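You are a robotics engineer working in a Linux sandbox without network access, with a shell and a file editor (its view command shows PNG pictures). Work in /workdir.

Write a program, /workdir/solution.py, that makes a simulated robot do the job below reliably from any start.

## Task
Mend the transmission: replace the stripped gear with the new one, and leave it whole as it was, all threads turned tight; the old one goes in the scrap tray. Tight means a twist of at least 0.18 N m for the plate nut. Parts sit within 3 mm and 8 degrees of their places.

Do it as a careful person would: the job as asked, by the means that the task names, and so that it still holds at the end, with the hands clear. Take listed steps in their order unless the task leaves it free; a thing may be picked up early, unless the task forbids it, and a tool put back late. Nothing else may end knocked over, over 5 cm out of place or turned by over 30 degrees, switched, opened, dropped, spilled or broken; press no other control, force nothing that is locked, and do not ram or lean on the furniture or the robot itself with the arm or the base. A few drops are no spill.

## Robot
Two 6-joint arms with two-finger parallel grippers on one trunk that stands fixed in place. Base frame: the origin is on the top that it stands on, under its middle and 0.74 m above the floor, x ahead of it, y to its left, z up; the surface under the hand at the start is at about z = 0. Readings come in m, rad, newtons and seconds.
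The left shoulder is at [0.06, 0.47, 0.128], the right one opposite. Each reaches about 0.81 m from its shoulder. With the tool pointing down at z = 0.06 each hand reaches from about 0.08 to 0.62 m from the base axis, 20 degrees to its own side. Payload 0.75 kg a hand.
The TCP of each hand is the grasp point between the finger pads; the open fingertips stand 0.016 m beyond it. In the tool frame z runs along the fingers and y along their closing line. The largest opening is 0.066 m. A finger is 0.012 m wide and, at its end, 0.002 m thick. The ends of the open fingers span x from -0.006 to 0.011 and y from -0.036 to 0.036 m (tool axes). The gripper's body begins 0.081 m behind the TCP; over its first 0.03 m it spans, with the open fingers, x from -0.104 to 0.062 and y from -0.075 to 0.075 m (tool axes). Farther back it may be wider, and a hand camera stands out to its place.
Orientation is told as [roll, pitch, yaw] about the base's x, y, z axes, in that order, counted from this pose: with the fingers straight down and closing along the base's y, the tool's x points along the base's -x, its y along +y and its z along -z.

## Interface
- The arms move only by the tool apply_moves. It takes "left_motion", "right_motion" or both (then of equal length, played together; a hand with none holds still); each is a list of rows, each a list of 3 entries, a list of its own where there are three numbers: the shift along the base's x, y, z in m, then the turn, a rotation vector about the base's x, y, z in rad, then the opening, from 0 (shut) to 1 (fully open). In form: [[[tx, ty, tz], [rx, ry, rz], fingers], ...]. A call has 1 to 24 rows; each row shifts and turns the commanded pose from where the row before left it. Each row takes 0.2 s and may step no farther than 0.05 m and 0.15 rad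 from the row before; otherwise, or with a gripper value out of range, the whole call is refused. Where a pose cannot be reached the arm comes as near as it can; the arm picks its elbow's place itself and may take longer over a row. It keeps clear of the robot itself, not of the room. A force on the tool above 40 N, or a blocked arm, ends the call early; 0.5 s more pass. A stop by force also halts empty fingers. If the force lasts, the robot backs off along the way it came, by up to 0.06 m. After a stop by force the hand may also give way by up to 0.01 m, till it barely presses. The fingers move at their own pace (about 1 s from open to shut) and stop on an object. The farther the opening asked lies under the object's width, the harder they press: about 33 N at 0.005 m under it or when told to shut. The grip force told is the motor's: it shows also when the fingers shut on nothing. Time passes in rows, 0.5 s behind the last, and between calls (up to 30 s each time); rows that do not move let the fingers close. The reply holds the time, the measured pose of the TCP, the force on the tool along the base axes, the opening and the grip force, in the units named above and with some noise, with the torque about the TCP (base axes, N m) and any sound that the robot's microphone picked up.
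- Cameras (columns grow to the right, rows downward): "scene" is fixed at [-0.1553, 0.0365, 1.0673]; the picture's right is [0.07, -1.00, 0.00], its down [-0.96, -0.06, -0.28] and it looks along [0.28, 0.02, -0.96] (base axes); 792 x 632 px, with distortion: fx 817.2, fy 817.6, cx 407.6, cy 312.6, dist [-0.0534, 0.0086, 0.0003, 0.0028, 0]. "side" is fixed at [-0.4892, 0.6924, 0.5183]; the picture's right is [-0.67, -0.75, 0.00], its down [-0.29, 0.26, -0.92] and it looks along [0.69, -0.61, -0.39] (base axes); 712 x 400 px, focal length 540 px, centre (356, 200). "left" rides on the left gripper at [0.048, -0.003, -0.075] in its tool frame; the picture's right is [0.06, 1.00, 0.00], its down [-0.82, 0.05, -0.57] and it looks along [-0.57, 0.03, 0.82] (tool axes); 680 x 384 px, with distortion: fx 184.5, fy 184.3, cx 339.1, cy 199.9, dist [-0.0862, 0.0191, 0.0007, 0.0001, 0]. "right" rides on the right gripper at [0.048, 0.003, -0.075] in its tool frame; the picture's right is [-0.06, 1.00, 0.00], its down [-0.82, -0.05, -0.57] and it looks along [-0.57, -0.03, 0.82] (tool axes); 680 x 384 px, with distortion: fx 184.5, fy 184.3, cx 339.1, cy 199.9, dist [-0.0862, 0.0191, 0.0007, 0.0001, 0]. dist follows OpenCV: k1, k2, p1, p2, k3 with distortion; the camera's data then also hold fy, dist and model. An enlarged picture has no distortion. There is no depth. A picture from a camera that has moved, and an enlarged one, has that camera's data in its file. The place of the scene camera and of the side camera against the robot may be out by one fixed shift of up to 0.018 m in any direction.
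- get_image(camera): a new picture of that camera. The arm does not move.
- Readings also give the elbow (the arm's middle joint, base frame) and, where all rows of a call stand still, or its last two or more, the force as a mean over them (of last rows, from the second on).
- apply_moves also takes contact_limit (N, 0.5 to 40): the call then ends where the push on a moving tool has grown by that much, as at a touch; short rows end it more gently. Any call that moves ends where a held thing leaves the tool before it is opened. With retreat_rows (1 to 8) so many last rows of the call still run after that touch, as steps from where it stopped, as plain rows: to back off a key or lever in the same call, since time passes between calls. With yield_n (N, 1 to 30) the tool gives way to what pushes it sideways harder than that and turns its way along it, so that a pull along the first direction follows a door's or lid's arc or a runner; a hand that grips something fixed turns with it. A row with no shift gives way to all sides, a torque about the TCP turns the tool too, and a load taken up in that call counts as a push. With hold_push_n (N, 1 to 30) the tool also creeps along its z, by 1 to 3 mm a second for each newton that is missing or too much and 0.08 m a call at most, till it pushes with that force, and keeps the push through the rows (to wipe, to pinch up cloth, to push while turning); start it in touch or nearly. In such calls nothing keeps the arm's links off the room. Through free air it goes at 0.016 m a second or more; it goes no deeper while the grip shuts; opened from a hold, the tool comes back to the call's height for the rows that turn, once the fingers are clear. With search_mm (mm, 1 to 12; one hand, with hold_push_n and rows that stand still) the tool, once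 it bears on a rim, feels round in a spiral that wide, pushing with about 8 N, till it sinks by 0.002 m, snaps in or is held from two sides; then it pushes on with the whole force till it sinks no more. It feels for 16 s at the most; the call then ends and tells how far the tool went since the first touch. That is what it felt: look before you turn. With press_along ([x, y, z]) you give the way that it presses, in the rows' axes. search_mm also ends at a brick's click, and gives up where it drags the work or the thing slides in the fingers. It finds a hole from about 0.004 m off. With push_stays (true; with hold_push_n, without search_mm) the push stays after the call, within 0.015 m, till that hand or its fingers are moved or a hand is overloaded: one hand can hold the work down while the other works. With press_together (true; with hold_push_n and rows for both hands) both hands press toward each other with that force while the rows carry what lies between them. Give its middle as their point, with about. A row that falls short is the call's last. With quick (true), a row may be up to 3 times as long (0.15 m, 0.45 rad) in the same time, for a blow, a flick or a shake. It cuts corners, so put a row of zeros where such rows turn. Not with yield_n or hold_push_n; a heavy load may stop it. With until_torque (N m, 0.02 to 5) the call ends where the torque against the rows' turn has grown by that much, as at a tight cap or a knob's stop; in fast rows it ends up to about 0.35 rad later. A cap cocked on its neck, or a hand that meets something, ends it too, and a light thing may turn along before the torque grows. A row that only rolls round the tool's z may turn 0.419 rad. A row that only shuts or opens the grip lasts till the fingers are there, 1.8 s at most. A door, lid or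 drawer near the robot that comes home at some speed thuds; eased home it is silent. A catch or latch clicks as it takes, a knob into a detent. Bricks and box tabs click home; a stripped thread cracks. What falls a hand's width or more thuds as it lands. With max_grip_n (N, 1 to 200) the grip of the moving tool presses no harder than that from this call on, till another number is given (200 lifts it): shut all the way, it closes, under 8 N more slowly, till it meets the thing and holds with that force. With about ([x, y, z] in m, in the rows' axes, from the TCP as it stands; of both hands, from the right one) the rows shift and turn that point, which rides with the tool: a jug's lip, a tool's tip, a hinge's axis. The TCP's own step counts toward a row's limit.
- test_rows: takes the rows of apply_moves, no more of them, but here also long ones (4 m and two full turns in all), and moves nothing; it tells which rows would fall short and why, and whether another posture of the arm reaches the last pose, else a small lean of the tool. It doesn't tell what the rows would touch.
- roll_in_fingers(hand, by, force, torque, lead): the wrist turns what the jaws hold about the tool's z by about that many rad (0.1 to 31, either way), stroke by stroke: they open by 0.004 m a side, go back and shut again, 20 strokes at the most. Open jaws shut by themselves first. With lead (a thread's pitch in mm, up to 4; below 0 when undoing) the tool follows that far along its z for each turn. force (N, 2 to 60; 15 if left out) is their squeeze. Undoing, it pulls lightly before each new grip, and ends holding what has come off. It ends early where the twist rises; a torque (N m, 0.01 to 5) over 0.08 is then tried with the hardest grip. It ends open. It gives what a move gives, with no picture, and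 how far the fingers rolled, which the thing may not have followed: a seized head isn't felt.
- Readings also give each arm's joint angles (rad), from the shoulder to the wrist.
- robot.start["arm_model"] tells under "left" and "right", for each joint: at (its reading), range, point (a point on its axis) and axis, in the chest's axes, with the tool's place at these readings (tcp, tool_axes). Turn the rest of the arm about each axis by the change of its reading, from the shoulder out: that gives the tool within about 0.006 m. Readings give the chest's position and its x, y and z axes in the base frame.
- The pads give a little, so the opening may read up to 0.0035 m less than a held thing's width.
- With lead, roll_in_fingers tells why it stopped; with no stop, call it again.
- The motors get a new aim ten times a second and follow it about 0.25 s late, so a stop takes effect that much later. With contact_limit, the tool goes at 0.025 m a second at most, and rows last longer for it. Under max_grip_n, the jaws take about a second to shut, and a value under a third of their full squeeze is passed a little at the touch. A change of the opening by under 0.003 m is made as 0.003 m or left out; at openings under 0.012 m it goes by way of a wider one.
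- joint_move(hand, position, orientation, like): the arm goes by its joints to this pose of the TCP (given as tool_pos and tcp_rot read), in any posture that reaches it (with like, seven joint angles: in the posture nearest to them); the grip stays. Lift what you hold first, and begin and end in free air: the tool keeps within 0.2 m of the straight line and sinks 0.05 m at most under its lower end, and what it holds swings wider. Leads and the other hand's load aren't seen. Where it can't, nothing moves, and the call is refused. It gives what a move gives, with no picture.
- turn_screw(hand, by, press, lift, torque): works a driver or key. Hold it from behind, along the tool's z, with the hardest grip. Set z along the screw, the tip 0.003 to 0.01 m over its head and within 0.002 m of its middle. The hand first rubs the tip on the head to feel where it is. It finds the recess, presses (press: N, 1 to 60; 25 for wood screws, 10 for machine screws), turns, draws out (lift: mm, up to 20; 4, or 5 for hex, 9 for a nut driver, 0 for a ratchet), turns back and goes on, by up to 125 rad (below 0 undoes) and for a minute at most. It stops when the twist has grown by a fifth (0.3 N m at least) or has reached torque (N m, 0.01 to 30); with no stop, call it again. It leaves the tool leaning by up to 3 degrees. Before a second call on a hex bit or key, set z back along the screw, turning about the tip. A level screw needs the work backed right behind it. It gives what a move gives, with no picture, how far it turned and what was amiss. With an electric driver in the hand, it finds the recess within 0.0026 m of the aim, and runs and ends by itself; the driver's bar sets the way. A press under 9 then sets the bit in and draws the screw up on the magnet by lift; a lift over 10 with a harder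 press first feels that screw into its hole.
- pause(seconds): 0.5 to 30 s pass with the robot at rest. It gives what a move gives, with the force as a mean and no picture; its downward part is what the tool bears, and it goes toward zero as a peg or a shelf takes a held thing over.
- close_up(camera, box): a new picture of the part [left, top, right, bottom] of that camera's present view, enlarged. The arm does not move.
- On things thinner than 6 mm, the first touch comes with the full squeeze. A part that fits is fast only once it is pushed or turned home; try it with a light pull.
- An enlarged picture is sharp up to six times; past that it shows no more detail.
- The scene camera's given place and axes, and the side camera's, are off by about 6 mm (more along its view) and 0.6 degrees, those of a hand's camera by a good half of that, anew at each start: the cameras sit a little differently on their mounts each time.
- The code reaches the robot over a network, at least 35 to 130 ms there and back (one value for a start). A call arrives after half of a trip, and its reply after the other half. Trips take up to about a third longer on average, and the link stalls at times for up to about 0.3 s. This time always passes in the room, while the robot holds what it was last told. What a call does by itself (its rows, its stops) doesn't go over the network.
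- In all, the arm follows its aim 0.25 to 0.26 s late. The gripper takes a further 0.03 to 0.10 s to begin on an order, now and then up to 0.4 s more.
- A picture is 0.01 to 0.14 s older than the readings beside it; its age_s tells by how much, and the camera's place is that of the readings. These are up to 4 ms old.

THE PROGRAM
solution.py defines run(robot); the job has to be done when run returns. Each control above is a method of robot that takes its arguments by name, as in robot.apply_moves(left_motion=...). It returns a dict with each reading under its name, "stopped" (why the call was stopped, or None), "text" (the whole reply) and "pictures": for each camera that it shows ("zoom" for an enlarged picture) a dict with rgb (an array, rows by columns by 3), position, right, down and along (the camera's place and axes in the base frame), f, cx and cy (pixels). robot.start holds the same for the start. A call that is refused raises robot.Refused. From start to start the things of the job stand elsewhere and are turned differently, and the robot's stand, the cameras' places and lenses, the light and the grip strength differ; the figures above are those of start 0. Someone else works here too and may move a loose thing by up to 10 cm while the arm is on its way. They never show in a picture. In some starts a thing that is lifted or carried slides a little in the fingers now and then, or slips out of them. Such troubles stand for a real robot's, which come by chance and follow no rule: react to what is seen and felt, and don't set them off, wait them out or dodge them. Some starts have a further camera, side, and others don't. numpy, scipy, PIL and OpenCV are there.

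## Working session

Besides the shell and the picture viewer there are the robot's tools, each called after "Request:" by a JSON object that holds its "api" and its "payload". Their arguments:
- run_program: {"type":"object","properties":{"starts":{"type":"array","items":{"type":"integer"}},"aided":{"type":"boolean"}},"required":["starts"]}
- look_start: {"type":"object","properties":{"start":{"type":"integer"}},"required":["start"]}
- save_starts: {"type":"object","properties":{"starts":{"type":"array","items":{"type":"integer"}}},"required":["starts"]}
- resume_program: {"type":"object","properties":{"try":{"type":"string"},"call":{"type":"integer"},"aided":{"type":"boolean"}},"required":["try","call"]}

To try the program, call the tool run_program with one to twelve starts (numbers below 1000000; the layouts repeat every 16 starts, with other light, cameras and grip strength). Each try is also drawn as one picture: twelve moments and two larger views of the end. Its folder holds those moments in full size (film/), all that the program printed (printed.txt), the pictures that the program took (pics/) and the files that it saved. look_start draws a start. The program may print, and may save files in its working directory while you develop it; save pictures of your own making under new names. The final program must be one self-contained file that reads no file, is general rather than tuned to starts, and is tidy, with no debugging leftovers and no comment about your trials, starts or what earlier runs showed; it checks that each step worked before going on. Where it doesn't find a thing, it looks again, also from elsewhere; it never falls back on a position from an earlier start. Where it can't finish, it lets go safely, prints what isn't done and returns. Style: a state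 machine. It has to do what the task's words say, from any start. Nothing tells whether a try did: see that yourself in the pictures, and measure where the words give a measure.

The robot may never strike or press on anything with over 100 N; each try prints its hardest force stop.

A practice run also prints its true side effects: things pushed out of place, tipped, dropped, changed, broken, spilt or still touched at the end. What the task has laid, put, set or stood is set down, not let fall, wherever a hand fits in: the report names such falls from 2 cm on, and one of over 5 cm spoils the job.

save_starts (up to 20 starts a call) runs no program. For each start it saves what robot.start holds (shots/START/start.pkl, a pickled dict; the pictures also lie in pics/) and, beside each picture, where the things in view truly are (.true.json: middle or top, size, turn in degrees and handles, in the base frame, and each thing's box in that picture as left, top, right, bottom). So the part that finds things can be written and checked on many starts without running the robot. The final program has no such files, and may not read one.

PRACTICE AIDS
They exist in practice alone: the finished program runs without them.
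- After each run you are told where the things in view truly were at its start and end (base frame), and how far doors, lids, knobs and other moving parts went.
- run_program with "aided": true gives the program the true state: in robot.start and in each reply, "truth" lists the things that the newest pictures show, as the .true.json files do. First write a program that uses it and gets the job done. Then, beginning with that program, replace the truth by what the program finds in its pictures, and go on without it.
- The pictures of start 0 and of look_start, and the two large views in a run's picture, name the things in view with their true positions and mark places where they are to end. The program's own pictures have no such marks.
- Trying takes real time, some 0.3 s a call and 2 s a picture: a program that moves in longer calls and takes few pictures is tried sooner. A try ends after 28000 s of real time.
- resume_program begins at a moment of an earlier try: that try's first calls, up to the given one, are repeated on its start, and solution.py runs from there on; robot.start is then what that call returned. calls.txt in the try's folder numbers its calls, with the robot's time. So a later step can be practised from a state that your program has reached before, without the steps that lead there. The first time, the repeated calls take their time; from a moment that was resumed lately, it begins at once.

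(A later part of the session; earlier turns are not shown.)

Request:
{"api": "run_program", "payload": {"starts": [108,113,117,119,123,124,125,126,127,128,129,130]}}

```text
start 108: the program ran to its end; ended at 1158 s after 840 calls; force stops 0; side effects: none; picture: runs/026_start108/film.png
truly, at the start (base frame, m): new gear middle [0.101, 0.264, 0.006], turned 128.0 degrees; brass pinion middle [0.14, 0.074, 0.094], turned -90.0 degrees; output gear middle [0.14, 0.036, 0.09], turned -90.0 degrees; bearing plate middle [0.14, 0.06, 0.112], turned -90.0 degrees; output pulley middle [0.14, 0.036, 0.126], turned -90.0 degrees; plate nut middle [0.14, 0.146, 0.127], turned -90.0 degrees; plate nut middle [0.14, -0.026, 0.127], turned -90.0 degrees; shaft keeper middle [0.14, 0.036, 0.144], turned -90.0 degrees; stripped gear middle [0.14, 0.074, 0.076], turned -90.0 degrees; scrap tray top [0.231, -0.002, 0.004], turned 93.0 degrees; leaflet middle [0.295, 0.298, 0.133], turned -91.0 degrees; scrap tray middle [0.231, -0.002, 0.013], turned 93.0 degrees; cordless driver middle [0.533, 0.187, 0.028], turned 90.0 degrees; pine blank middle [0.4, -0.24, 0.01], turned 91.0 degrees; drill battery pack middle [0.61, 0.165, 0.039], turned 90.0 degrees; pine blank middle [0.4, -0.35, 0.01], turned 83.0 degrees
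truly, at the end (base frame, m): lower sleeve middle [0.14, 0.036, 0.077], turned -90.0 degrees; new gear middle [0.14, 0.074, 0.076], turned -150.0 degrees; brass pinion middle [0.14, 0.074, 0.094], turned -90.0 degrees; output gear middle [0.14, 0.036, 0.09], turned -90.0 degrees; bearing plate middle [0.139, 0.059, 0.112], turned -90.0 degrees; output pulley middle [0.14, 0.036, 0.126], turned -91.0 degrees; plate nut middle [0.14, 0.146, 0.127], turned 154.0 degrees; plate nut middle [0.14, -0.026, 0.127], turned 15.0 degrees; shaft keeper middle [0.14, 0.036, 0.144], turned -91.0 degrees; stripped gear middle [0.234, 0.0, 0.01], turned -21.0 degrees; scrap tray top [0.231, -0.001, 0.004], turned 93.0 degrees; leaflet middle [0.295, 0.298, 0.133], turned -91.0 degrees; pine blank middle [0.4, -0.35, 0.01], turned 83.0 degrees; pine blank middle [0.4, -0.24, 0.01], turned 91.0 degrees; scrap tray middle [0.231, -0.001, 0.013], turned 93.0 degrees; parts bin middle [0.207, -0.675, 0.045], turned 145.0 degrees
truly, parts that move: cordless driver trigger slides from 0 (shut) to 7 (open) mm: -0 at the start, -0 to -0 on the way, -0 at the end
The transmission is mended and the stripped gear lies in the scrap tray.
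calls 841 real 1108 s

start 113: the program ran to its end; ended at 1082 s after 819 calls; force stops 0; side effects: none; picture: runs/026_start113/film.png
truly, at the start (base frame, m): new gear middle [0.131, 0.242, 0.006], turned -10.0 degrees; output gear middle [0.14, 0.036, 0.09], turned -90.0 degrees; bearing plate middle [0.14, 0.06, 0.112], turned -90.0 degrees; output pulley middle [0.14, 0.036, 0.126], turned -90.0 degrees; plate nut middle [0.14, 0.146, 0.127], turned -90.0 degrees; plate nut middle [0.14, -0.026, 0.127], turned -90.0 degrees; shaft keeper middle [0.14, 0.036, 0.144], turned -90.0 degrees; stripped gear middle [0.14, 0.074, 0.076], turned -90.0 degrees; scrap tray top [0.225, -0.22, 0.004], turned -90.0 degrees; leaflet middle [0.292, 0.328, 0.133], turned -90.0 degrees; scrap tray middle [0.225, -0.22, 0.013], turned -90.0 degrees; cordless driver middle [0.533, 0.187, 0.028], turned 90.0 degrees; pine blank middle [0.4, -0.24, 0.01], turned 91.0 degrees; wood screw middle [0.57, -0.09, 0.076], turned to 0.0 degrees (shut 0.0, open 3240.0); pine blank middle [0.4, -0.35, 0.01], turned 83.0 degrees; drill battery pack middle [0.61, 0.165, 0.039], turned 90.0 degrees
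truly, at the end (base frame, m): new gear middle [0.14, 0.073, 0.076], turned 90.0 degrees; output gear middle [0.14, 0.036, 0.09], turned -90.0 degrees; bearing plate middle [0.14, 0.061, 0.112], turned -90.0 degrees; output pulley middle [0.14, 0.035, 0.126], turned -90.0 degrees; plate nut middle [0.14, 0.146, 0.127], turned 154.0 degrees; plate nut middle [0.14, -0.026, 0.127], turned -5.0 degrees; shaft keeper middle [0.14, 0.036, 0.144], turned 1.0 degrees; stripped gear middle [0.224, -0.218, 0.01], turned 110.0 degrees; scrap tray top [0.225, -0.22, 0.004], turned -90.0 degrees; leaflet middle [0.292, 0.328, 0.133], turned -90.0 degrees; scrap tray middle [0.225, -0.22, 0.013], turned -90.0 degrees; pine blank middle [0.4, -0.35, 0.01], turned 83.0 degrees; pine blank middle [0.4, -0.24, 0.01], turned 91.0 degrees; wood block middle [0.177, -0.666, 0.023], turned -125.0 degrees; parts bin middle [0.207, -0.675, 0.045], turned 145.0 degrees
truly, parts that move: wood screw turns from 0 (shut) to 3240 (open) degrees: 0 at the start, 0 to 0 on the way, 0 at the end
park: the right arm was stopped: stopped in row 1 (right hand): the held thing left the tool; the commanded pose is now the measured one
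The transmission is mended and the stripped gear lies in the scrap tray.
calls 820 real 1045 s

start 117: the program ran to its end; ended at 1144 s after 811 calls; force stops 0; side effects: none; picture: runs/026_start117/film.png
truly, at the start (base frame, m): lower sleeve middle [0.14, 0.036, 0.077], turned -90.0 degrees; new gear middle [0.008, 0.297, 0.006], turned -91.0 degrees; brass pinion middle [0.14, 0.074, 0.094], turned -90.0 degrees; output gear middle [0.14, 0.036, 0.09], turned -90.0 degrees; bearing plate middle [0.14, 0.06, 0.112], turned -90.0 degrees; output pulley middle [0.14, 0.036, 0.126], turned -90.0 degrees; plate nut middle [0.14, 0.146, 0.127], turned -90.0 degrees; plate nut middle [0.14, -0.026, 0.127], turned -90.0 degrees; shaft keeper middle [0.14, 0.036, 0.144], turned -90.0 degrees; stripped gear middle [0.14, 0.074, 0.076], turned -90.0 degrees; scrap tray top [0.225, -0.22, 0.004], turned -90.0 degrees; leaflet middle [0.299, 0.317, 0.133], turned -89.0 degrees; scrap tray middle [0.225, -0.22, 0.013], turned -90.0 degrees; pine blank middle [0.4, -0.24, 0.01], turned 91.0 degrees; cordless driver trigger middle [0.496, 0.187, 0.028], slid to -0.0 (shut 0.0, open 0.007); cordless driver middle [0.533, 0.188, 0.028], turned 90.0 degrees
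truly, at the end (base frame, m): lower sleeve middle [0.14, 0.036, 0.077], turned -90.0 degrees; new gear middle [0.14, 0.074, 0.076], turned -90.0 degrees; brass pinion middle [0.14, 0.074, 0.094], turned -90.0 degrees; output gear middle [0.14, 0.036, 0.09], turned -90.0 degrees; bearing plate middle [0.14, 0.06, 0.112], turned -90.0 degrees; output pulley middle [0.14, 0.036, 0.126], turned -90.0 degrees; plate nut middle [0.14, 0.146, 0.127], turned 162.0 degrees; plate nut middle [0.14, -0.026, 0.127], turned 20.0 degrees; shaft keeper middle [0.14, 0.036, 0.144], turned -89.0 degrees; stripped gear middle [0.225, -0.218, 0.01], turned 147.0 degrees; scrap tray top [0.225, -0.219, 0.004], turned -90.0 degrees; leaflet middle [0.299, 0.317, 0.133], turned -89.0 degrees; scrap tray middle [0.225, -0.219, 0.013], turned -90.0 degrees; pine blank middle [0.4, -0.35, 0.01], turned 83.0 degrees; pine blank middle [0.4, -0.24, 0.01], turned 91.0 degrees; driver chuck middle [0.45, 0.281, 0.028], turned to 0.0 degrees (shut 0.0, open 360.0)
truly, parts that move: cordless driver trigger slides from 0 (shut) to 7 (open) mm: -0 at the start, -0 to -0 on the way, -0 at the end; driver chuck turns from 0 (shut) to 360 (open) degrees: 0 at the start, 0 to 0 on the way, 0 at the end
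The transmission is mended and the stripped gear lies in the scrap tray.
calls 812 real 1063 s

start 119: the program ran to its end; ended at 1114 s after 834 calls; force stops 0; side effects: none; picture: runs/026_start119/film.png
truly, at the start (base frame, m): new gear middle [0.113, 0.305, 0.006], turned -131.0 degrees; brass pinion middle [0.14, 0.074, 0.094], turned -90.0 degrees; output gear middle [0.14, 0.036, 0.09], turned -90.0 degrees; bearing plate middle [0.14, 0.06, 0.112], turned -90.0 degrees; output pulley middle [0.14, 0.036, 0.126], turned -90.0 degrees; plate nut middle [0.14, 0.146, 0.127], turned -90.0 degrees; plate nut middle [0.14, -0.026, 0.127], turned -90.0 degrees; shaft keeper middle [0.14, 0.036, 0.144], turned -90.0 degrees; stripped gear middle [0.14, 0.074, 0.076], turned -90.0 degrees; scrap tray top [0.225, -0.22, 0.004], turned -90.0 degrees; leaflet middle [0.306, 0.349, 0.133], turned -90.0 degrees; scrap tray middle [0.225, -0.22, 0.013], turned -90.0 degrees; driver chuck middle [0.45, 0.281, 0.028], turned to 0.0 degrees (shut 0.0, open 360.0); cordless driver middle [0.533, 0.187, 0.028], turned 90.0 degrees; pine blank middle [0.4, -0.24, 0.01], turned 91.0 degrees; wood screw middle [0.57, -0.09, 0.076], turned to 0.0 degrees (shut 0.0, open 3240.0)
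truly, at the end (base frame, m): new gear middle [0.14, 0.073, 0.076], turned -150.0 degrees; brass pinion middle [0.14, 0.074, 0.094], turned -90.0 degrees; output gear middle [0.14, 0.036, 0.09], turned -90.0 degrees; bearing plate middle [0.14, 0.059, 0.112], turned -90.0 degrees; output pulley middle [0.14, 0.036, 0.126], turned -89.0 degrees; plate nut middle [0.14, 0.146, 0.127], turned 156.0 degrees; plate nut middle [0.14, -0.026, 0.127], turned 27.0 degrees; shaft keeper middle [0.14, 0.036, 0.144], turned 0.0 degrees; stripped gear middle [0.225, -0.218, 0.01], turned 149.0 degrees; scrap tray top [0.225, -0.219, 0.004], turned -90.0 degrees; leaflet middle [0.306, 0.349, 0.133], turned -90.0 degrees; scrap tray middle [0.225, -0.219, 0.013], turned -90.0 degrees; pine blank middle [0.4, -0.35, 0.01], turned 83.0 degrees; pine blank middle [0.4, -0.24, 0.01], turned 91.0 degrees; parts bin middle [0.207, -0.675, 0.045], turned 145.0 degrees
truly, parts that move: driver chuck turns from 0 (shut) to 360 (open) degrees: 0 at the start, 0 to 0 on the way, 0 at the end; wood screw turns from 0 (shut) to 3240 (open) degrees: 0 at the start, 0 to 0 on the way, 0 at the end; cordless driver trigger slides from 0 (shut) to 7 (open) mm: -0 at the start, -0 to -0 on the way, -0 at the end
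The transmission is mended and the stripped gear lies in the scrap tray.
calls 835 real 1042 s

start 123: the program ran to its end; ended at 1119 s after 831 calls; force stops 0; side effects: none; picture: runs/026_start123/film.png
truly, at the start (base frame, m): new gear middle [0.007, 0.294, 0.006], turned -174.0 degrees; brass pinion middle [0.14, 0.074, 0.094], turned -90.0 degrees; output gear middle [0.14, 0.036, 0.09], turned -90.0 degrees; bearing plate middle [0.14, 0.06, 0.112], turned -90.0 degrees; output pulley middle [0.14, 0.036, 0.126], turned -90.0 degrees; plate nut middle [0.14, 0.146, 0.127], turned -90.0 degrees; plate nut middle [0.14, -0.026, 0.127], turned -90.0 degrees; shaft keeper middle [0.14, 0.036, 0.144], turned -90.0 degrees; stripped gear middle [0.14, 0.074, 0.076], turned -90.0 degrees; scrap tray top [0.225, -0.22, 0.004], turned -90.0 degrees; leaflet middle [0.309, 0.335, 0.133], turned -90.0 degrees; scrap tray middle [0.225, -0.22, 0.013], turned -90.0 degrees; driver chuck middle [0.45, 0.281, 0.028], turned to 0.0 degrees (shut 0.0, open 360.0); cordless driver trigger middle [0.496, 0.187, 0.028], slid to -0.0 (shut 0.0, open 0.007); cordless driver middle [0.533, 0.187, 0.028], turned 90.0 degrees; pine blank middle [0.4, -0.24, 0.01], turned 91.0 degrees
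truly, at the end (base frame, m): new gear middle [0.14, 0.073, 0.076], turned -150.0 degrees; brass pinion middle [0.14, 0.074, 0.094], turned -90.0 degrees; output gear middle [0.14, 0.036, 0.09], turned -90.0 degrees; bearing plate middle [0.141, 0.061, 0.112], turned -90.0 degrees; output pulley middle [0.14, 0.036, 0.126], turned -90.0 degrees; plate nut middle [0.14, 0.146, 0.127], turned 132.0 degrees; plate nut middle [0.14, -0.026, 0.127], turned 42.0 degrees; shaft keeper middle [0.14, 0.036, 0.144], turned -90.0 degrees; stripped gear middle [0.224, -0.22, 0.01], turned 111.0 degrees; scrap tray top [0.225, -0.22, 0.004], turned -90.0 degrees; leaflet middle [0.309, 0.335, 0.133], turned -90.0 degrees; scrap tray middle [0.225, -0.22, 0.013], turned -90.0 degrees; pine blank middle [0.4, -0.35, 0.01], turned 83.0 degrees; pine blank middle [0.4, -0.24, 0.01], turned 91.0 degrees; driver chuck middle [0.45, 0.281, 0.028], turned to 0.0 degrees (shut 0.0, open 360.0); wood block middle [0.177, -0.666, 0.023], turned -125.0 degrees
truly, parts that move: driver chuck turns from 0 (shut) to 360 (open) degrees: 0 at the start, 0 to 0 on the way, 0 at the end; cordless driver trigger slides from 0 (shut) to 7 (open) mm: -0 at the start, -0 to -0 on the way, -0 at the end; wood screw turns from 0 (shut) to 3240 (open) degrees: 0 at the start, 0 to 0 on the way, 0 at the end
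The transmission is mended and the stripped gear lies in the scrap tray.
calls 832 real 1076 s

start 124: the program ran to its end; ended at 1209 s after 884 calls; force stops 0; side effects: none; picture: runs/026_start124/film.png
truly, at the start (base frame, m): new gear middle [0.101, 0.264, 0.006], turned 128.0 degrees; brass pinion middle [0.14, 0.074, 0.094], turned -90.0 degrees; output gear middle [0.14, 0.036, 0.09], turned -90.0 degrees; bearing plate middle [0.14, 0.06, 0.112], turned -90.0 degrees; output pulley middle [0.14, 0.036, 0.126], turned -90.0 degrees; plate nut middle [0.14, 0.146, 0.127], turned -90.0 degrees; plate nut middle [0.14, -0.026, 0.127], turned -90.0 degrees; shaft keeper middle [0.14, 0.036, 0.144], turned -90.0 degrees; stripped gear middle [0.14, 0.074, 0.076], turned -90.0 degrees; scrap tray top [0.231, -0.002, 0.004], turned 93.0 degrees; leaflet middle [0.295, 0.298, 0.133], turned -91.0 degrees; scrap tray middle [0.231, -0.002, 0.013], turned 93.0 degrees; pine blank middle [0.4, -0.24, 0.01], turned 91.0 degrees; cordless driver middle [0.533, 0.187, 0.028], turned 90.0 degrees; wood screw middle [0.57, -0.09, 0.076], turned to 0.0 degrees (shut 0.0, open 3240.0); wood screw middle [0.57, -0.21, 0.076], turned to 0.0 degrees (shut 0.0, open 3240.0)
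truly, at the end (base frame, m): new gear middle [0.14, 0.073, 0.076], turned 150.0 degrees; brass pinion middle [0.14, 0.074, 0.094], turned -90.0 degrees; output gear middle [0.14, 0.036, 0.09], turned -90.0 degrees; bearing plate middle [0.141, 0.059, 0.112], turned -90.0 degrees; output pulley middle [0.14, 0.036, 0.126], turned -90.0 degrees; plate nut middle [0.14, 0.146, 0.127], turned 154.0 degrees; plate nut middle [0.14, -0.026, 0.127], turned 15.0 degrees; shaft keeper middle [0.14, 0.036, 0.144], turned -90.0 degrees; stripped gear middle [0.233, 0.0, 0.01], turned -31.0 degrees; scrap tray top [0.231, -0.002, 0.004], turned 93.0 degrees; leaflet middle [0.295, 0.298, 0.133], turned -91.0 degrees; pine blank middle [0.4, -0.35, 0.01], turned 83.0 degrees; pine blank middle [0.4, -0.24, 0.01], turned 91.0 degrees; scrap tray middle [0.231, -0.002, 0.013], turned 93.0 degrees; cordless driver trigger middle [0.496, 0.187, 0.028], slid to -0.0 (shut 0.0, open 0.007); parts bin middle [0.207, -0.675, 0.045], turned 145.0 degrees
truly, parts that move: wood screw turns from 0 (shut) to 3240 (open) degrees: 0 at the start, 0 to 0 on the way, 0 at the end; wood screw turns from 0 (shut) to 3240 (open) degrees: 0 at the start, 0 to 0 on the way, 0 at the end; wood screw turns from 0 (shut) to 3240 (open) degrees: 0 at the start, 0 to 0 on the way, 0 at the end; cordless driver trigger slides from 0 (shut) to 7 (open) mm: -0 at the start, -0 to -0 on the way, -0 at the end
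The transmission is mended and the stripped gear lies in the scrap tray.
calls 885 real 1132 s

start 125: the program ran to its end; ended at 1177 s after 891 calls; force stops 0; side effects: none; picture: runs/026_start125/film.png
truly, at the start (base frame, m): lower sleeve middle [0.14, 0.036, 0.077], turned -90.0 degrees; new gear middle [0.066, 0.318, 0.006], turned 89.0 degrees; brass pinion middle [0.14, 0.074, 0.094], turned -90.0 degrees; output gear middle [0.14, 0.036, 0.09], turned -90.0 degrees; bearing plate middle [0.14, 0.06, 0.112], turned -90.0 degrees; output pulley middle [0.14, 0.036, 0.126], turned -90.0 degrees; plate nut middle [0.14, 0.146, 0.127], turned -90.0 degrees; plate nut middle [0.14, -0.026, 0.127], turned -90.0 degrees; shaft keeper middle [0.14, 0.036, 0.144], turned -90.0 degrees; stripped gear middle [0.14, 0.074, 0.076], turned -90.0 degrees; scrap tray top [0.225, -0.22, 0.004], turned -90.0 degrees; leaflet middle [0.294, 0.337, 0.133], turned -87.0 degrees; pine blank middle [0.4, -0.35, 0.01], turned 83.0 degrees; driver chuck middle [0.45, 0.281, 0.028], turned to 0.0 degrees (shut 0.0, open 360.0); wood block middle [0.226, -0.7, 0.039], turned -125.0 degrees; cordless driver middle [0.533, 0.187, 0.028], turned 90.0 degrees
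truly, at the end (base frame, m): lower sleeve middle [0.14, 0.036, 0.077], turned -90.0 degrees; new gear middle [0.14, 0.074, 0.076], turned 150.0 degrees; brass pinion middle [0.14, 0.073, 0.094], turned -90.0 degrees; output gear middle [0.14, 0.036, 0.09], turned -90.0 degrees; bearing plate middle [0.141, 0.06, 0.112], turned -90.0 degrees; output pulley middle [0.14, 0.036, 0.126], turned -90.0 degrees; plate nut middle [0.14, 0.146, 0.127], turned 163.0 degrees; plate nut middle [0.14, -0.026, 0.127], turned 3.0 degrees; shaft keeper middle [0.14, 0.036, 0.144], turned -77.0 degrees; stripped gear middle [0.223, -0.22, 0.01], turned 116.0 degrees; scrap tray top [0.224, -0.219, 0.004], turned -90.0 degrees; leaflet middle [0.294, 0.337, 0.133], turned -87.0 degrees; scrap tray middle [0.224, -0.219, 0.013], turned -90.0 degrees; pine blank middle [0.4, -0.35, 0.01], turned 83.0 degrees; pine blank middle [0.4, -0.24, 0.01], turned 91.0 degrees; driver chuck middle [0.45, 0.281, 0.028], turned to 0.0 degrees (shut 0.0, open 360.0)
truly, parts that move: driver chuck turns from 0 (shut) to 360 (open) degrees: 0 at the start, 0 to 0 on the way, 0 at the end; cordless driver trigger slides from 0 (shut) to 7 (open) mm: -0 at the start, -0 to -0 on the way, -0 at the end; wood screw turns from 0 (shut) to 3240 (open) degrees: 0 at the start, 0 to 0 on the way, 0 at the end
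fit: the left arm was stopped: stopped in row 6 (left hand): the held thing left the tool; the commanded pose is now the measured one
pick_up: the spacer is not where it lay
The transmission is mended and the stripped gear lies in the scrap tray.
calls 892 real 1109 s

start 126: the program ran to its end; ended at 1170 s after 820 calls; force stops 0; side effects: none; picture: runs/026_start126/film.png
truly, at the start (base frame, m): lower sleeve middle [0.14, 0.036, 0.077], turned -90.0 degrees; new gear middle [0.088, 0.27, 0.006], turned 91.0 degrees; brass pinion middle [0.14, 0.074, 0.094], turned -90.0 degrees; output gear middle [0.14, 0.036, 0.09], turned -90.0 degrees; bearing plate middle [0.14, 0.06, 0.112], turned -90.0 degrees; output pulley middle [0.14, 0.036, 0.126], turned -90.0 degrees; plate nut middle [0.14, 0.146, 0.127], turned -90.0 degrees; plate nut middle [0.14, -0.026, 0.127], turned -90.0 degrees; shaft keeper middle [0.14, 0.036, 0.144], turned -90.0 degrees; stripped gear middle [0.14, 0.074, 0.076], turned -90.0 degrees; scrap tray top [0.225, -0.22, 0.004], turned -90.0 degrees; leaflet middle [0.295, 0.309, 0.133], turned -93.0 degrees; scrap tray middle [0.225, -0.22, 0.013], turned -90.0 degrees; pine blank middle [0.4, -0.24, 0.01], turned 91.0 degrees; cordless driver middle [0.533, 0.187, 0.028], turned 90.0 degrees; driver chuck middle [0.45, 0.281, 0.028], turned to 0.0 degrees (shut 0.0, open 360.0)
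truly, at the end (base frame, m): lower sleeve middle [0.14, 0.036, 0.077], turned -90.0 degrees; new gear middle [0.14, 0.074, 0.076], turned 90.0 degrees; brass pinion middle [0.14, 0.073, 0.094], turned -90.0 degrees; output gear middle [0.14, 0.036, 0.09], turned -90.0 degrees; bearing plate middle [0.14, 0.061, 0.112], turned -90.0 degrees; output pulley middle [0.14, 0.036, 0.126], turned -90.0 degrees; plate nut middle [0.14, 0.146, 0.127], turned 148.0 degrees; plate nut middle [0.14, -0.026, 0.127], turned 36.0 degrees; shaft keeper middle [0.14, 0.036, 0.144], turned -78.0 degrees; stripped gear middle [0.226, -0.219, 0.01], turned 118.0 degrees; scrap tray top [0.225, -0.22, 0.004], turned -90.0 degrees; leaflet middle [0.295, 0.309, 0.133], turned -93.0 degrees; scrap tray middle [0.225, -0.22, 0.013], turned -90.0 degrees; pine blank middle [0.4, -0.24, 0.01], turned 91.0 degrees; pine blank middle [0.4, -0.35, 0.01], turned 83.0 degrees; wood block middle [0.177, -0.666, 0.023], turned -125.0 degrees
truly, parts that move: driver chuck turns from 0 (shut) to 360 (open) degrees: 0 at the start, 0 to 0 on the way, 0 at the end; wood screw turns from 0 (shut) to 3240 (open) degrees: 0 at the start, 0 to 0 on the way, 0 at the end; wood screw turns from 0 (shut) to 3240 (open) degrees: 0 at the start, 0 to 0 on the way, 0 at the end; cordless driver trigger slides from 0 (shut) to 7 (open) mm: -0 at the start, -0 to -0 on the way, -0 at the end; wood screw turns from 0 (shut) to 3240 (open) degrees: 0 at the start, 0 to 0 on the way, 0 at the end
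The transmission is mended and the stripped gear lies in the scrap tray.
calls 821 real 1101 s

start 127: the program ran to its end; ended at 1177 s after 868 calls; force stops 0; side effects: none; picture: runs/026_start127/film.png
truly, at the start (base frame, m): new gear middle [0.027, 0.19, 0.006], turned -70.0 degrees; brass pinion middle [0.14, 0.074, 0.094], turned -90.0 degrees; output gear middle [0.14, 0.036, 0.09], turned -90.0 degrees; bearing plate middle [0.14, 0.06, 0.112], turned -90.0 degrees; output pulley middle [0.14, 0.036, 0.126], turned -90.0 degrees; plate nut middle [0.14, 0.146, 0.127], turned -90.0 degrees; plate nut middle [0.14, -0.026, 0.127], turned -90.0 degrees; shaft keeper middle [0.14, 0.036, 0.144], turned -90.0 degrees; stripped gear middle [0.14, 0.074, 0.076], turned -90.0 degrees; scrap tray top [0.225, -0.22, 0.004], turned -90.0 degrees; leaflet middle [0.301, 0.257, 0.133], turned -90.0 degrees; scrap tray middle [0.225, -0.22, 0.013], turned -90.0 degrees; pine blank middle [0.4, -0.24, 0.01], turned 91.0 degrees; cordless driver middle [0.533, 0.187, 0.028], turned 90.0 degrees; wood screw middle [0.57, -0.09, 0.076], turned to 0.0 degrees (shut 0.0, open 3240.0); pine blank middle [0.4, -0.35, 0.01], turned 83.0 degrees
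truly, at the end (base frame, m): new gear middle [0.14, 0.073, 0.076], turned -30.0 degrees; brass pinion middle [0.14, 0.074, 0.094], turned -90.0 degrees; output gear middle [0.14, 0.036, 0.09], turned -90.0 degrees; bearing plate middle [0.14, 0.059, 0.112], turned -90.0 degrees; output pulley middle [0.14, 0.035, 0.126], turned -90.0 degrees; plate nut middle [0.14, 0.146, 0.127], turned 151.0 degrees; plate nut middle [0.14, -0.026, 0.127], turned 18.0 degrees; shaft keeper middle [0.14, 0.036, 0.144], turned -78.0 degrees; stripped gear middle [0.225, -0.219, 0.01], turned 136.0 degrees; scrap tray top [0.225, -0.223, 0.004], turned -90.0 degrees; leaflet middle [0.301, 0.257, 0.133], turned -90.0 degrees; scrap tray middle [0.225, -0.223, 0.013], turned -90.0 degrees; pine blank middle [0.4, -0.35, 0.01], turned 83.0 degrees; pine blank middle [0.4, -0.24, 0.01], turned 91.0 degrees; parts bin middle [0.207, -0.675, 0.045], turned 145.0 degrees
truly, parts that move: wood screw turns from 0 (shut) to 3240 (open) degrees: 0 at the start, 0 to 0 on the way, 0 at the end
The transmission is mended and the stripped gear lies in the scrap tray.
calls 869 real 1091 s

start 128: the program ran to its end; ended at 1122 s after 861 calls; force stops 0; side effects: none; picture: runs/026_start128/film.png
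truly, at the start (base frame, m): new gear middle [-0.012, 0.256, 0.006], turned -105.0 degrees; brass pinion middle [0.14, 0.074, 0.094], turned -90.0 degrees; output gear middle [0.14, 0.036, 0.09], turned -90.0 degrees; bearing plate middle [0.14, 0.06, 0.112], turned -90.0 degrees; output pulley middle [0.14, 0.036, 0.126], turned -90.0 degrees; plate nut middle [0.14, 0.146, 0.127], turned -90.0 degrees; plate nut middle [0.14, -0.026, 0.127], turned -90.0 degrees; shaft keeper middle [0.14, 0.036, 0.144], turned -90.0 degrees; stripped gear middle [0.14, 0.074, 0.076], turned -90.0 degrees; scrap tray top [0.225, -0.22, 0.004], turned -90.0 degrees; leaflet middle [0.307, 0.302, 0.133], turned -91.0 degrees; scrap tray middle [0.225, -0.22, 0.013], turned -90.0 degrees; pine blank middle [0.4, -0.24, 0.01], turned 91.0 degrees; cordless driver middle [0.533, 0.188, 0.028], turned 90.0 degrees; wood screw middle [0.57, -0.09, 0.076], turned to 0.0 degrees (shut 0.0, open 3240.0); pine blank middle [0.4, -0.35, 0.01], turned 83.0 degrees
truly, at the end (base frame, m): new gear middle [0.14, 0.073, 0.076], turned -90.0 degrees; brass pinion middle [0.14, 0.074, 0.094], turned -90.0 degrees; output gear middle [0.14, 0.036, 0.09], turned -90.0 degrees; bearing plate middle [0.14, 0.061, 0.112], turned -90.0 degrees; output pulley middle [0.14, 0.035, 0.126], turned -90.0 degrees; plate nut middle [0.14, 0.146, 0.127], turned 152.0 degrees; plate nut middle [0.14, -0.026, 0.127], turned 15.0 degrees; shaft keeper middle [0.14, 0.036, 0.144], turned 19.0 degrees; stripped gear middle [0.225, -0.218, 0.01], turned 136.0 degrees; scrap tray top [0.225, -0.22, 0.004], turned -90.0 degrees; leaflet middle [0.307, 0.302, 0.133], turned -91.0 degrees; scrap tray middle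 [0.225, -0.22, 0.013], turned -90.0 degrees; pine blank middle [0.4, -0.35, 0.01], turned 83.0 degrees; pine blank middle [0.4, -0.24, 0.01], turned 91.0 degrees
truly, parts that move: wood screw turns from 0 (shut) to 3240 (open) degrees: 0 at the start, 0 to 0 on the way, 0 at the end; cordless driver trigger slides from 0 (shut) to 7 (open) mm: -0 at the start, -0 to -0 on the way, -0 at the end
lift_off: the right arm was stopped: stopped in row 1 (right hand): the held thing left the tool; the commanded pose is now the measured one
The transmission is mended and the stripped gear lies in the scrap tray.
calls 862 real 1041 s

start 129: the program ran to its end; ended at 1146 s after 817 calls; force stops 0; side effects: none; picture: runs/026_start129/film.png
truly, at the start (base frame, m): new gear middle [0.131, 0.242, 0.006], turned -10.0 degrees; brass pinion middle [0.14, 0.074, 0.094], turned -90.0 degrees; output gear middle [0.14, 0.036, 0.09], turned -90.0 degrees; bearing plate middle [0.14, 0.06, 0.112], turned -90.0 degrees; output pulley middle [0.14, 0.036, 0.126], turned -90.0 degrees; plate nut middle [0.14, 0.146, 0.127], turned -90.0 degrees; plate nut middle [0.14, -0.026, 0.127], turned -90.0 degrees; shaft keeper middle [0.14, 0.036, 0.144], turned -90.0 degrees; stripped gear middle [0.14, 0.074, 0.076], turned -90.0 degrees; scrap tray top [0.225, -0.22, 0.004], turned -90.0 degrees; leaflet middle [0.292, 0.328, 0.133], turned -90.0 degrees; scrap tray middle [0.225, -0.22, 0.013], turned -90.0 degrees; pine blank middle [0.4, -0.24, 0.01], turned 91.0 degrees; wood screw middle [0.57, -0.09, 0.076], turned to 0.0 degrees (shut 0.0, open 3240.0); pine blank middle [0.4, -0.35, 0.01], turned 83.0 degrees; cordless driver middle [0.533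, 0.188, 0.028], turned 90.0 degrees
truly, at the end (base frame, m): new gear middle [0.14, 0.074, 0.076], turned 90.0 degrees; brass pinion middle [0.14, 0.074, 0.094], turned -90.0 degrees; output gear middle [0.14, 0.036, 0.09], turned -90.0 degrees; bearing plate middle [0.14, 0.06, 0.112], turned -90.0 degrees; output pulley middle [0.14, 0.036, 0.126], turned -90.0 degrees; plate nut middle [0.14, 0.146, 0.127], turned 166.0 degrees; plate nut middle [0.14, -0.026, 0.127], turned 24.0 degrees; shaft keeper middle [0.14, 0.036, 0.144], turned 0.0 degrees; stripped gear middle [0.225, -0.219, 0.01], turned 110.0 degrees; scrap tray top [0.225, -0.219, 0.004], turned -90.0 degrees; leaflet middle [0.292, 0.328, 0.133], turned -90.0 degrees; scrap tray middle [0.225, -0.219, 0.013], turned -90.0 degrees; pine blank middle [0.4, -0.35, 0.01], turned 83.0 degrees; pine blank middle [0.4, -0.24, 0.01], turned 91.0 degrees; parts bin middle [0.207, -0.675, 0.045], turned 145.0 degrees
truly, parts that move: wood screw turns from 0 (shut) to 3240 (open) degrees: 0 at the start, 0 to 0 on the way, 0 at the end; cordless driver trigger slides from 0 (shut) to 7 (open) mm: -0 at the start, -0 to -0 on the way, -0 at the end
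The transmission is mended and the stripped gear lies in the scrap tray.
calls 818 real 1036 s

start 130: the program ran to its end; ended at 1155 s after 833 calls; force stops 0; side effects: none; picture: runs/026_start130/film.png
truly, at the start (base frame, m): lower sleeve middle [0.14, 0.036, 0.077], turned -90.0 degrees; new gear middle [0.023, 0.311, 0.006], turned -24.0 degrees; brass pinion middle [0.14, 0.074, 0.094], turned -90.0 degrees; output gear middle [0.14, 0.036, 0.09], turned -90.0 degrees; gear spacer middle [0.14, 0.036, 0.102], turned -90.0 degrees; bearing plate middle [0.14, 0.06, 0.112], turned -90.0 degrees; output pulley middle [0.14, 0.036, 0.126], turned -90.0 degrees; plate nut middle [0.14, 0.146, 0.127], turned -90.0 degrees; plate nut middle [0.14, -0.026, 0.127], turned -90.0 degrees; shaft keeper middle [0.14, 0.036, 0.144], turned -90.0 degrees; stripped gear middle [0.14, 0.074, 0.076], turned -90.0 degrees; scrap tray top [0.225, -0.22, 0.004], turned -90.0 degrees; leaflet middle [0.284, 0.321, 0.133], turned -91.0 degrees; scrap tray middle [0.225, -0.22, 0.013], turned -90.0 degrees; pine blank middle [0.4, -0.24, 0.01], turned 91.0 degrees; cordless driver middle [0.533, 0.187, 0.028], turned 90.0 degrees
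truly, at the end (base frame, m): lower sleeve middle [0.14, 0.036, 0.077], turned -90.0 degrees; new gear middle [0.14, 0.074, 0.076], turned -30.0 degrees; brass pinion middle [0.14, 0.073, 0.094], turned -90.0 degrees; output gear middle [0.14, 0.036, 0.09], turned -90.0 degrees; gear spacer middle [0.14, 0.036, 0.102], turned -70.0 degrees; bearing plate middle [0.14, 0.061, 0.112], turned -90.0 degrees; output pulley middle [0.14, 0.036, 0.126], turned -90.0 degrees; plate nut middle [0.14, 0.146, 0.127], turned 147.0 degrees; plate nut middle [0.14, -0.026, 0.127], turned 62.0 degrees; shaft keeper middle [0.14, 0.036, 0.144], turned -90.0 degrees; stripped gear middle [0.224, -0.22, 0.01], turned 110.0 degrees; scrap tray top [0.225, -0.22, 0.004], turned -90.0 degrees; leaflet middle [0.284, 0.321, 0.133], turned -91.0 degrees; scrap tray middle [0.225, -0.22, 0.013], turned -90.0 degrees; pine blank middle [0.4, -0.35, 0.01], turned 83.0 degrees; pine blank middle [0.4, -0.24, 0.01], turned 91.0 degrees
truly, parts that move: wood screw turns from 0 (shut) to 3240 (open) degrees: 0 at the start, 0 to 0 on the way, 0 at the end; driver chuck turns from 0 (shut) to 360 (open) degrees: 0 at the start, 0 to 0 on the way, 0 at the end; cordless driver trigger slides from 0 (shut) to 7 (open) mm: -0 at the start, -0 to -0 on the way, -0 at the end
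The transmission is mended and the stripped gear lies in the scrap tray.
calls 834 real 1055 s
```

```bash
cd /workdir; python3 src/stats.py 026 | cut -c1-250; grep -h "left the tool" runs/026*/log.txt | grep -v '!!!!!' | cut -c1-200
```

```text
026_start108 peak 27 settles 118 fit(j/b):  | tight 9:0.36 11:0.37 | proud -0.0 -0.1 -0.5 -0.3 -0.1 -0.4 -0.3 -1.0 -0.3
026_start113 peak 24 settles 111 fit(j/b):  | tight 9:0.36 11:0.39 | proud -0.1 -0.3 -0.5 0.0 0.1 -0.1 -0.1 -0.8 0.3
      265 park  row 1 (right hand): the held thing left the
026_start117 peak 27 settles 109 fit(j/b):  | tight 9:0.36 11:0.37 | proud -0.2 -0.4 -0.4 -0.3 0.2 -0.3 -0.1 -1.1 0.1
026_start119 peak 27 settles 120 fit(j/b):  | tight 9:0.36 11:0.36 | proud -0.2 -0.4 -0.5 -0.3 0.2 0.2 -0.2 -0.8 -0.3
026_start123 peak 27 settles 108 fit(j/b):  | tight 9:0.38 11:0.39 | proud 0.1 -0.3 -0.4 0.0 -0.1 -0.5 -0.9 0.0 0.3
026_start124 peak 24 settles 126 fit(j/b): let:1/1 | tight 9:0.37 11:0.36 | proud -0.1 -0.3 -0.4 -0.1 0.1 -0.4 0.2 -0.7 -0.2
026_start125 peak 25 settles 143 fit(j/b): ker:1/1 | tight 10:0.41 11:0.39 | proud -0.2 -0.3 -0.7 -0.4 0.3 -0.4 0.2 -0.5 0.5
      413 fit  row 6 (left hand): the held thing left the to
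      535 pick_up the spacer is not where it lay
026_start126 peak 25 settles 105 fit(j/b):  | tight 9:0.41 11:0.38 | proud -0.4 -0.7 -0.4 0.0 0.1 -0.5 -0.3 -0.2 0.8
026_start127 peak 26 settles 140 fit(j/b): ple:4/4 | tight 9:0.38 11:0.38 | proud -0.1 -0.4 -0.7 -0.2 0.5 -0.3 0.1 -0.5 0.3
026_start128 peak 25 settles 128 fit(j/b):  | tight 9:0.38 11:0.39 | proud 0.0 -0.3 -0.3 0.0 -0.7 -0.1 0.1 0.1 0.4
      312 lift_off  row 1 (right hand): the held thing left
026_start129 peak 26 settles 108 fit(j/b): ker:1/0 | tight 9:0.36 11:0.41 | proud -0.3 -0.1 -1.6 0.1 0.3 -0.1 0.3 -0.6 0.3
026_start130 peak 25 settles 108 fit(j/b): rit:1/0 | tight 9:0.38 11:0.38 | proud -0.2 -0.3 -0.4 -0.0 -0.6 -0.6 -0.2 -0.3 0.3
265 r settle<set_down<park t375 [  65.3 -219.9   28.6] [-0.4  0.1 89.8] load [  65.4 -220.     9.6] [-0.  -0.2 -0.3] lag [ 0.4  0.9 -3.1] F [-0.7, 0.8, 3.4] Mz -0.01 w 0.0112 0.0 ['stopped in row 1 (r
413 l travel<fit t547 [127.  263.1  83.9] [  0.2  -0.2 -89.9] load [127.2 260.6  66. ] [-4.8  2.3 29.7] lag [ 19.4 -14.8   7.4] F [0.0, -0.1, -0.4] Mz 0.0 w 0.0 17.3 ['stopped in row 6 (left hand): th
312 r lift_off t423 [145.4  36.3 115.3] [ 0.7  0.2 90.6] load [145.2  36.8  97.7] [ 0.2  0.1 91. ] lag [ 3.6  1.7 31.8] F [0.1, 4.8, 2.2] Mz -0.04 w 0.0126 33.3 ['stopped in row 1 (right hand): the he
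```

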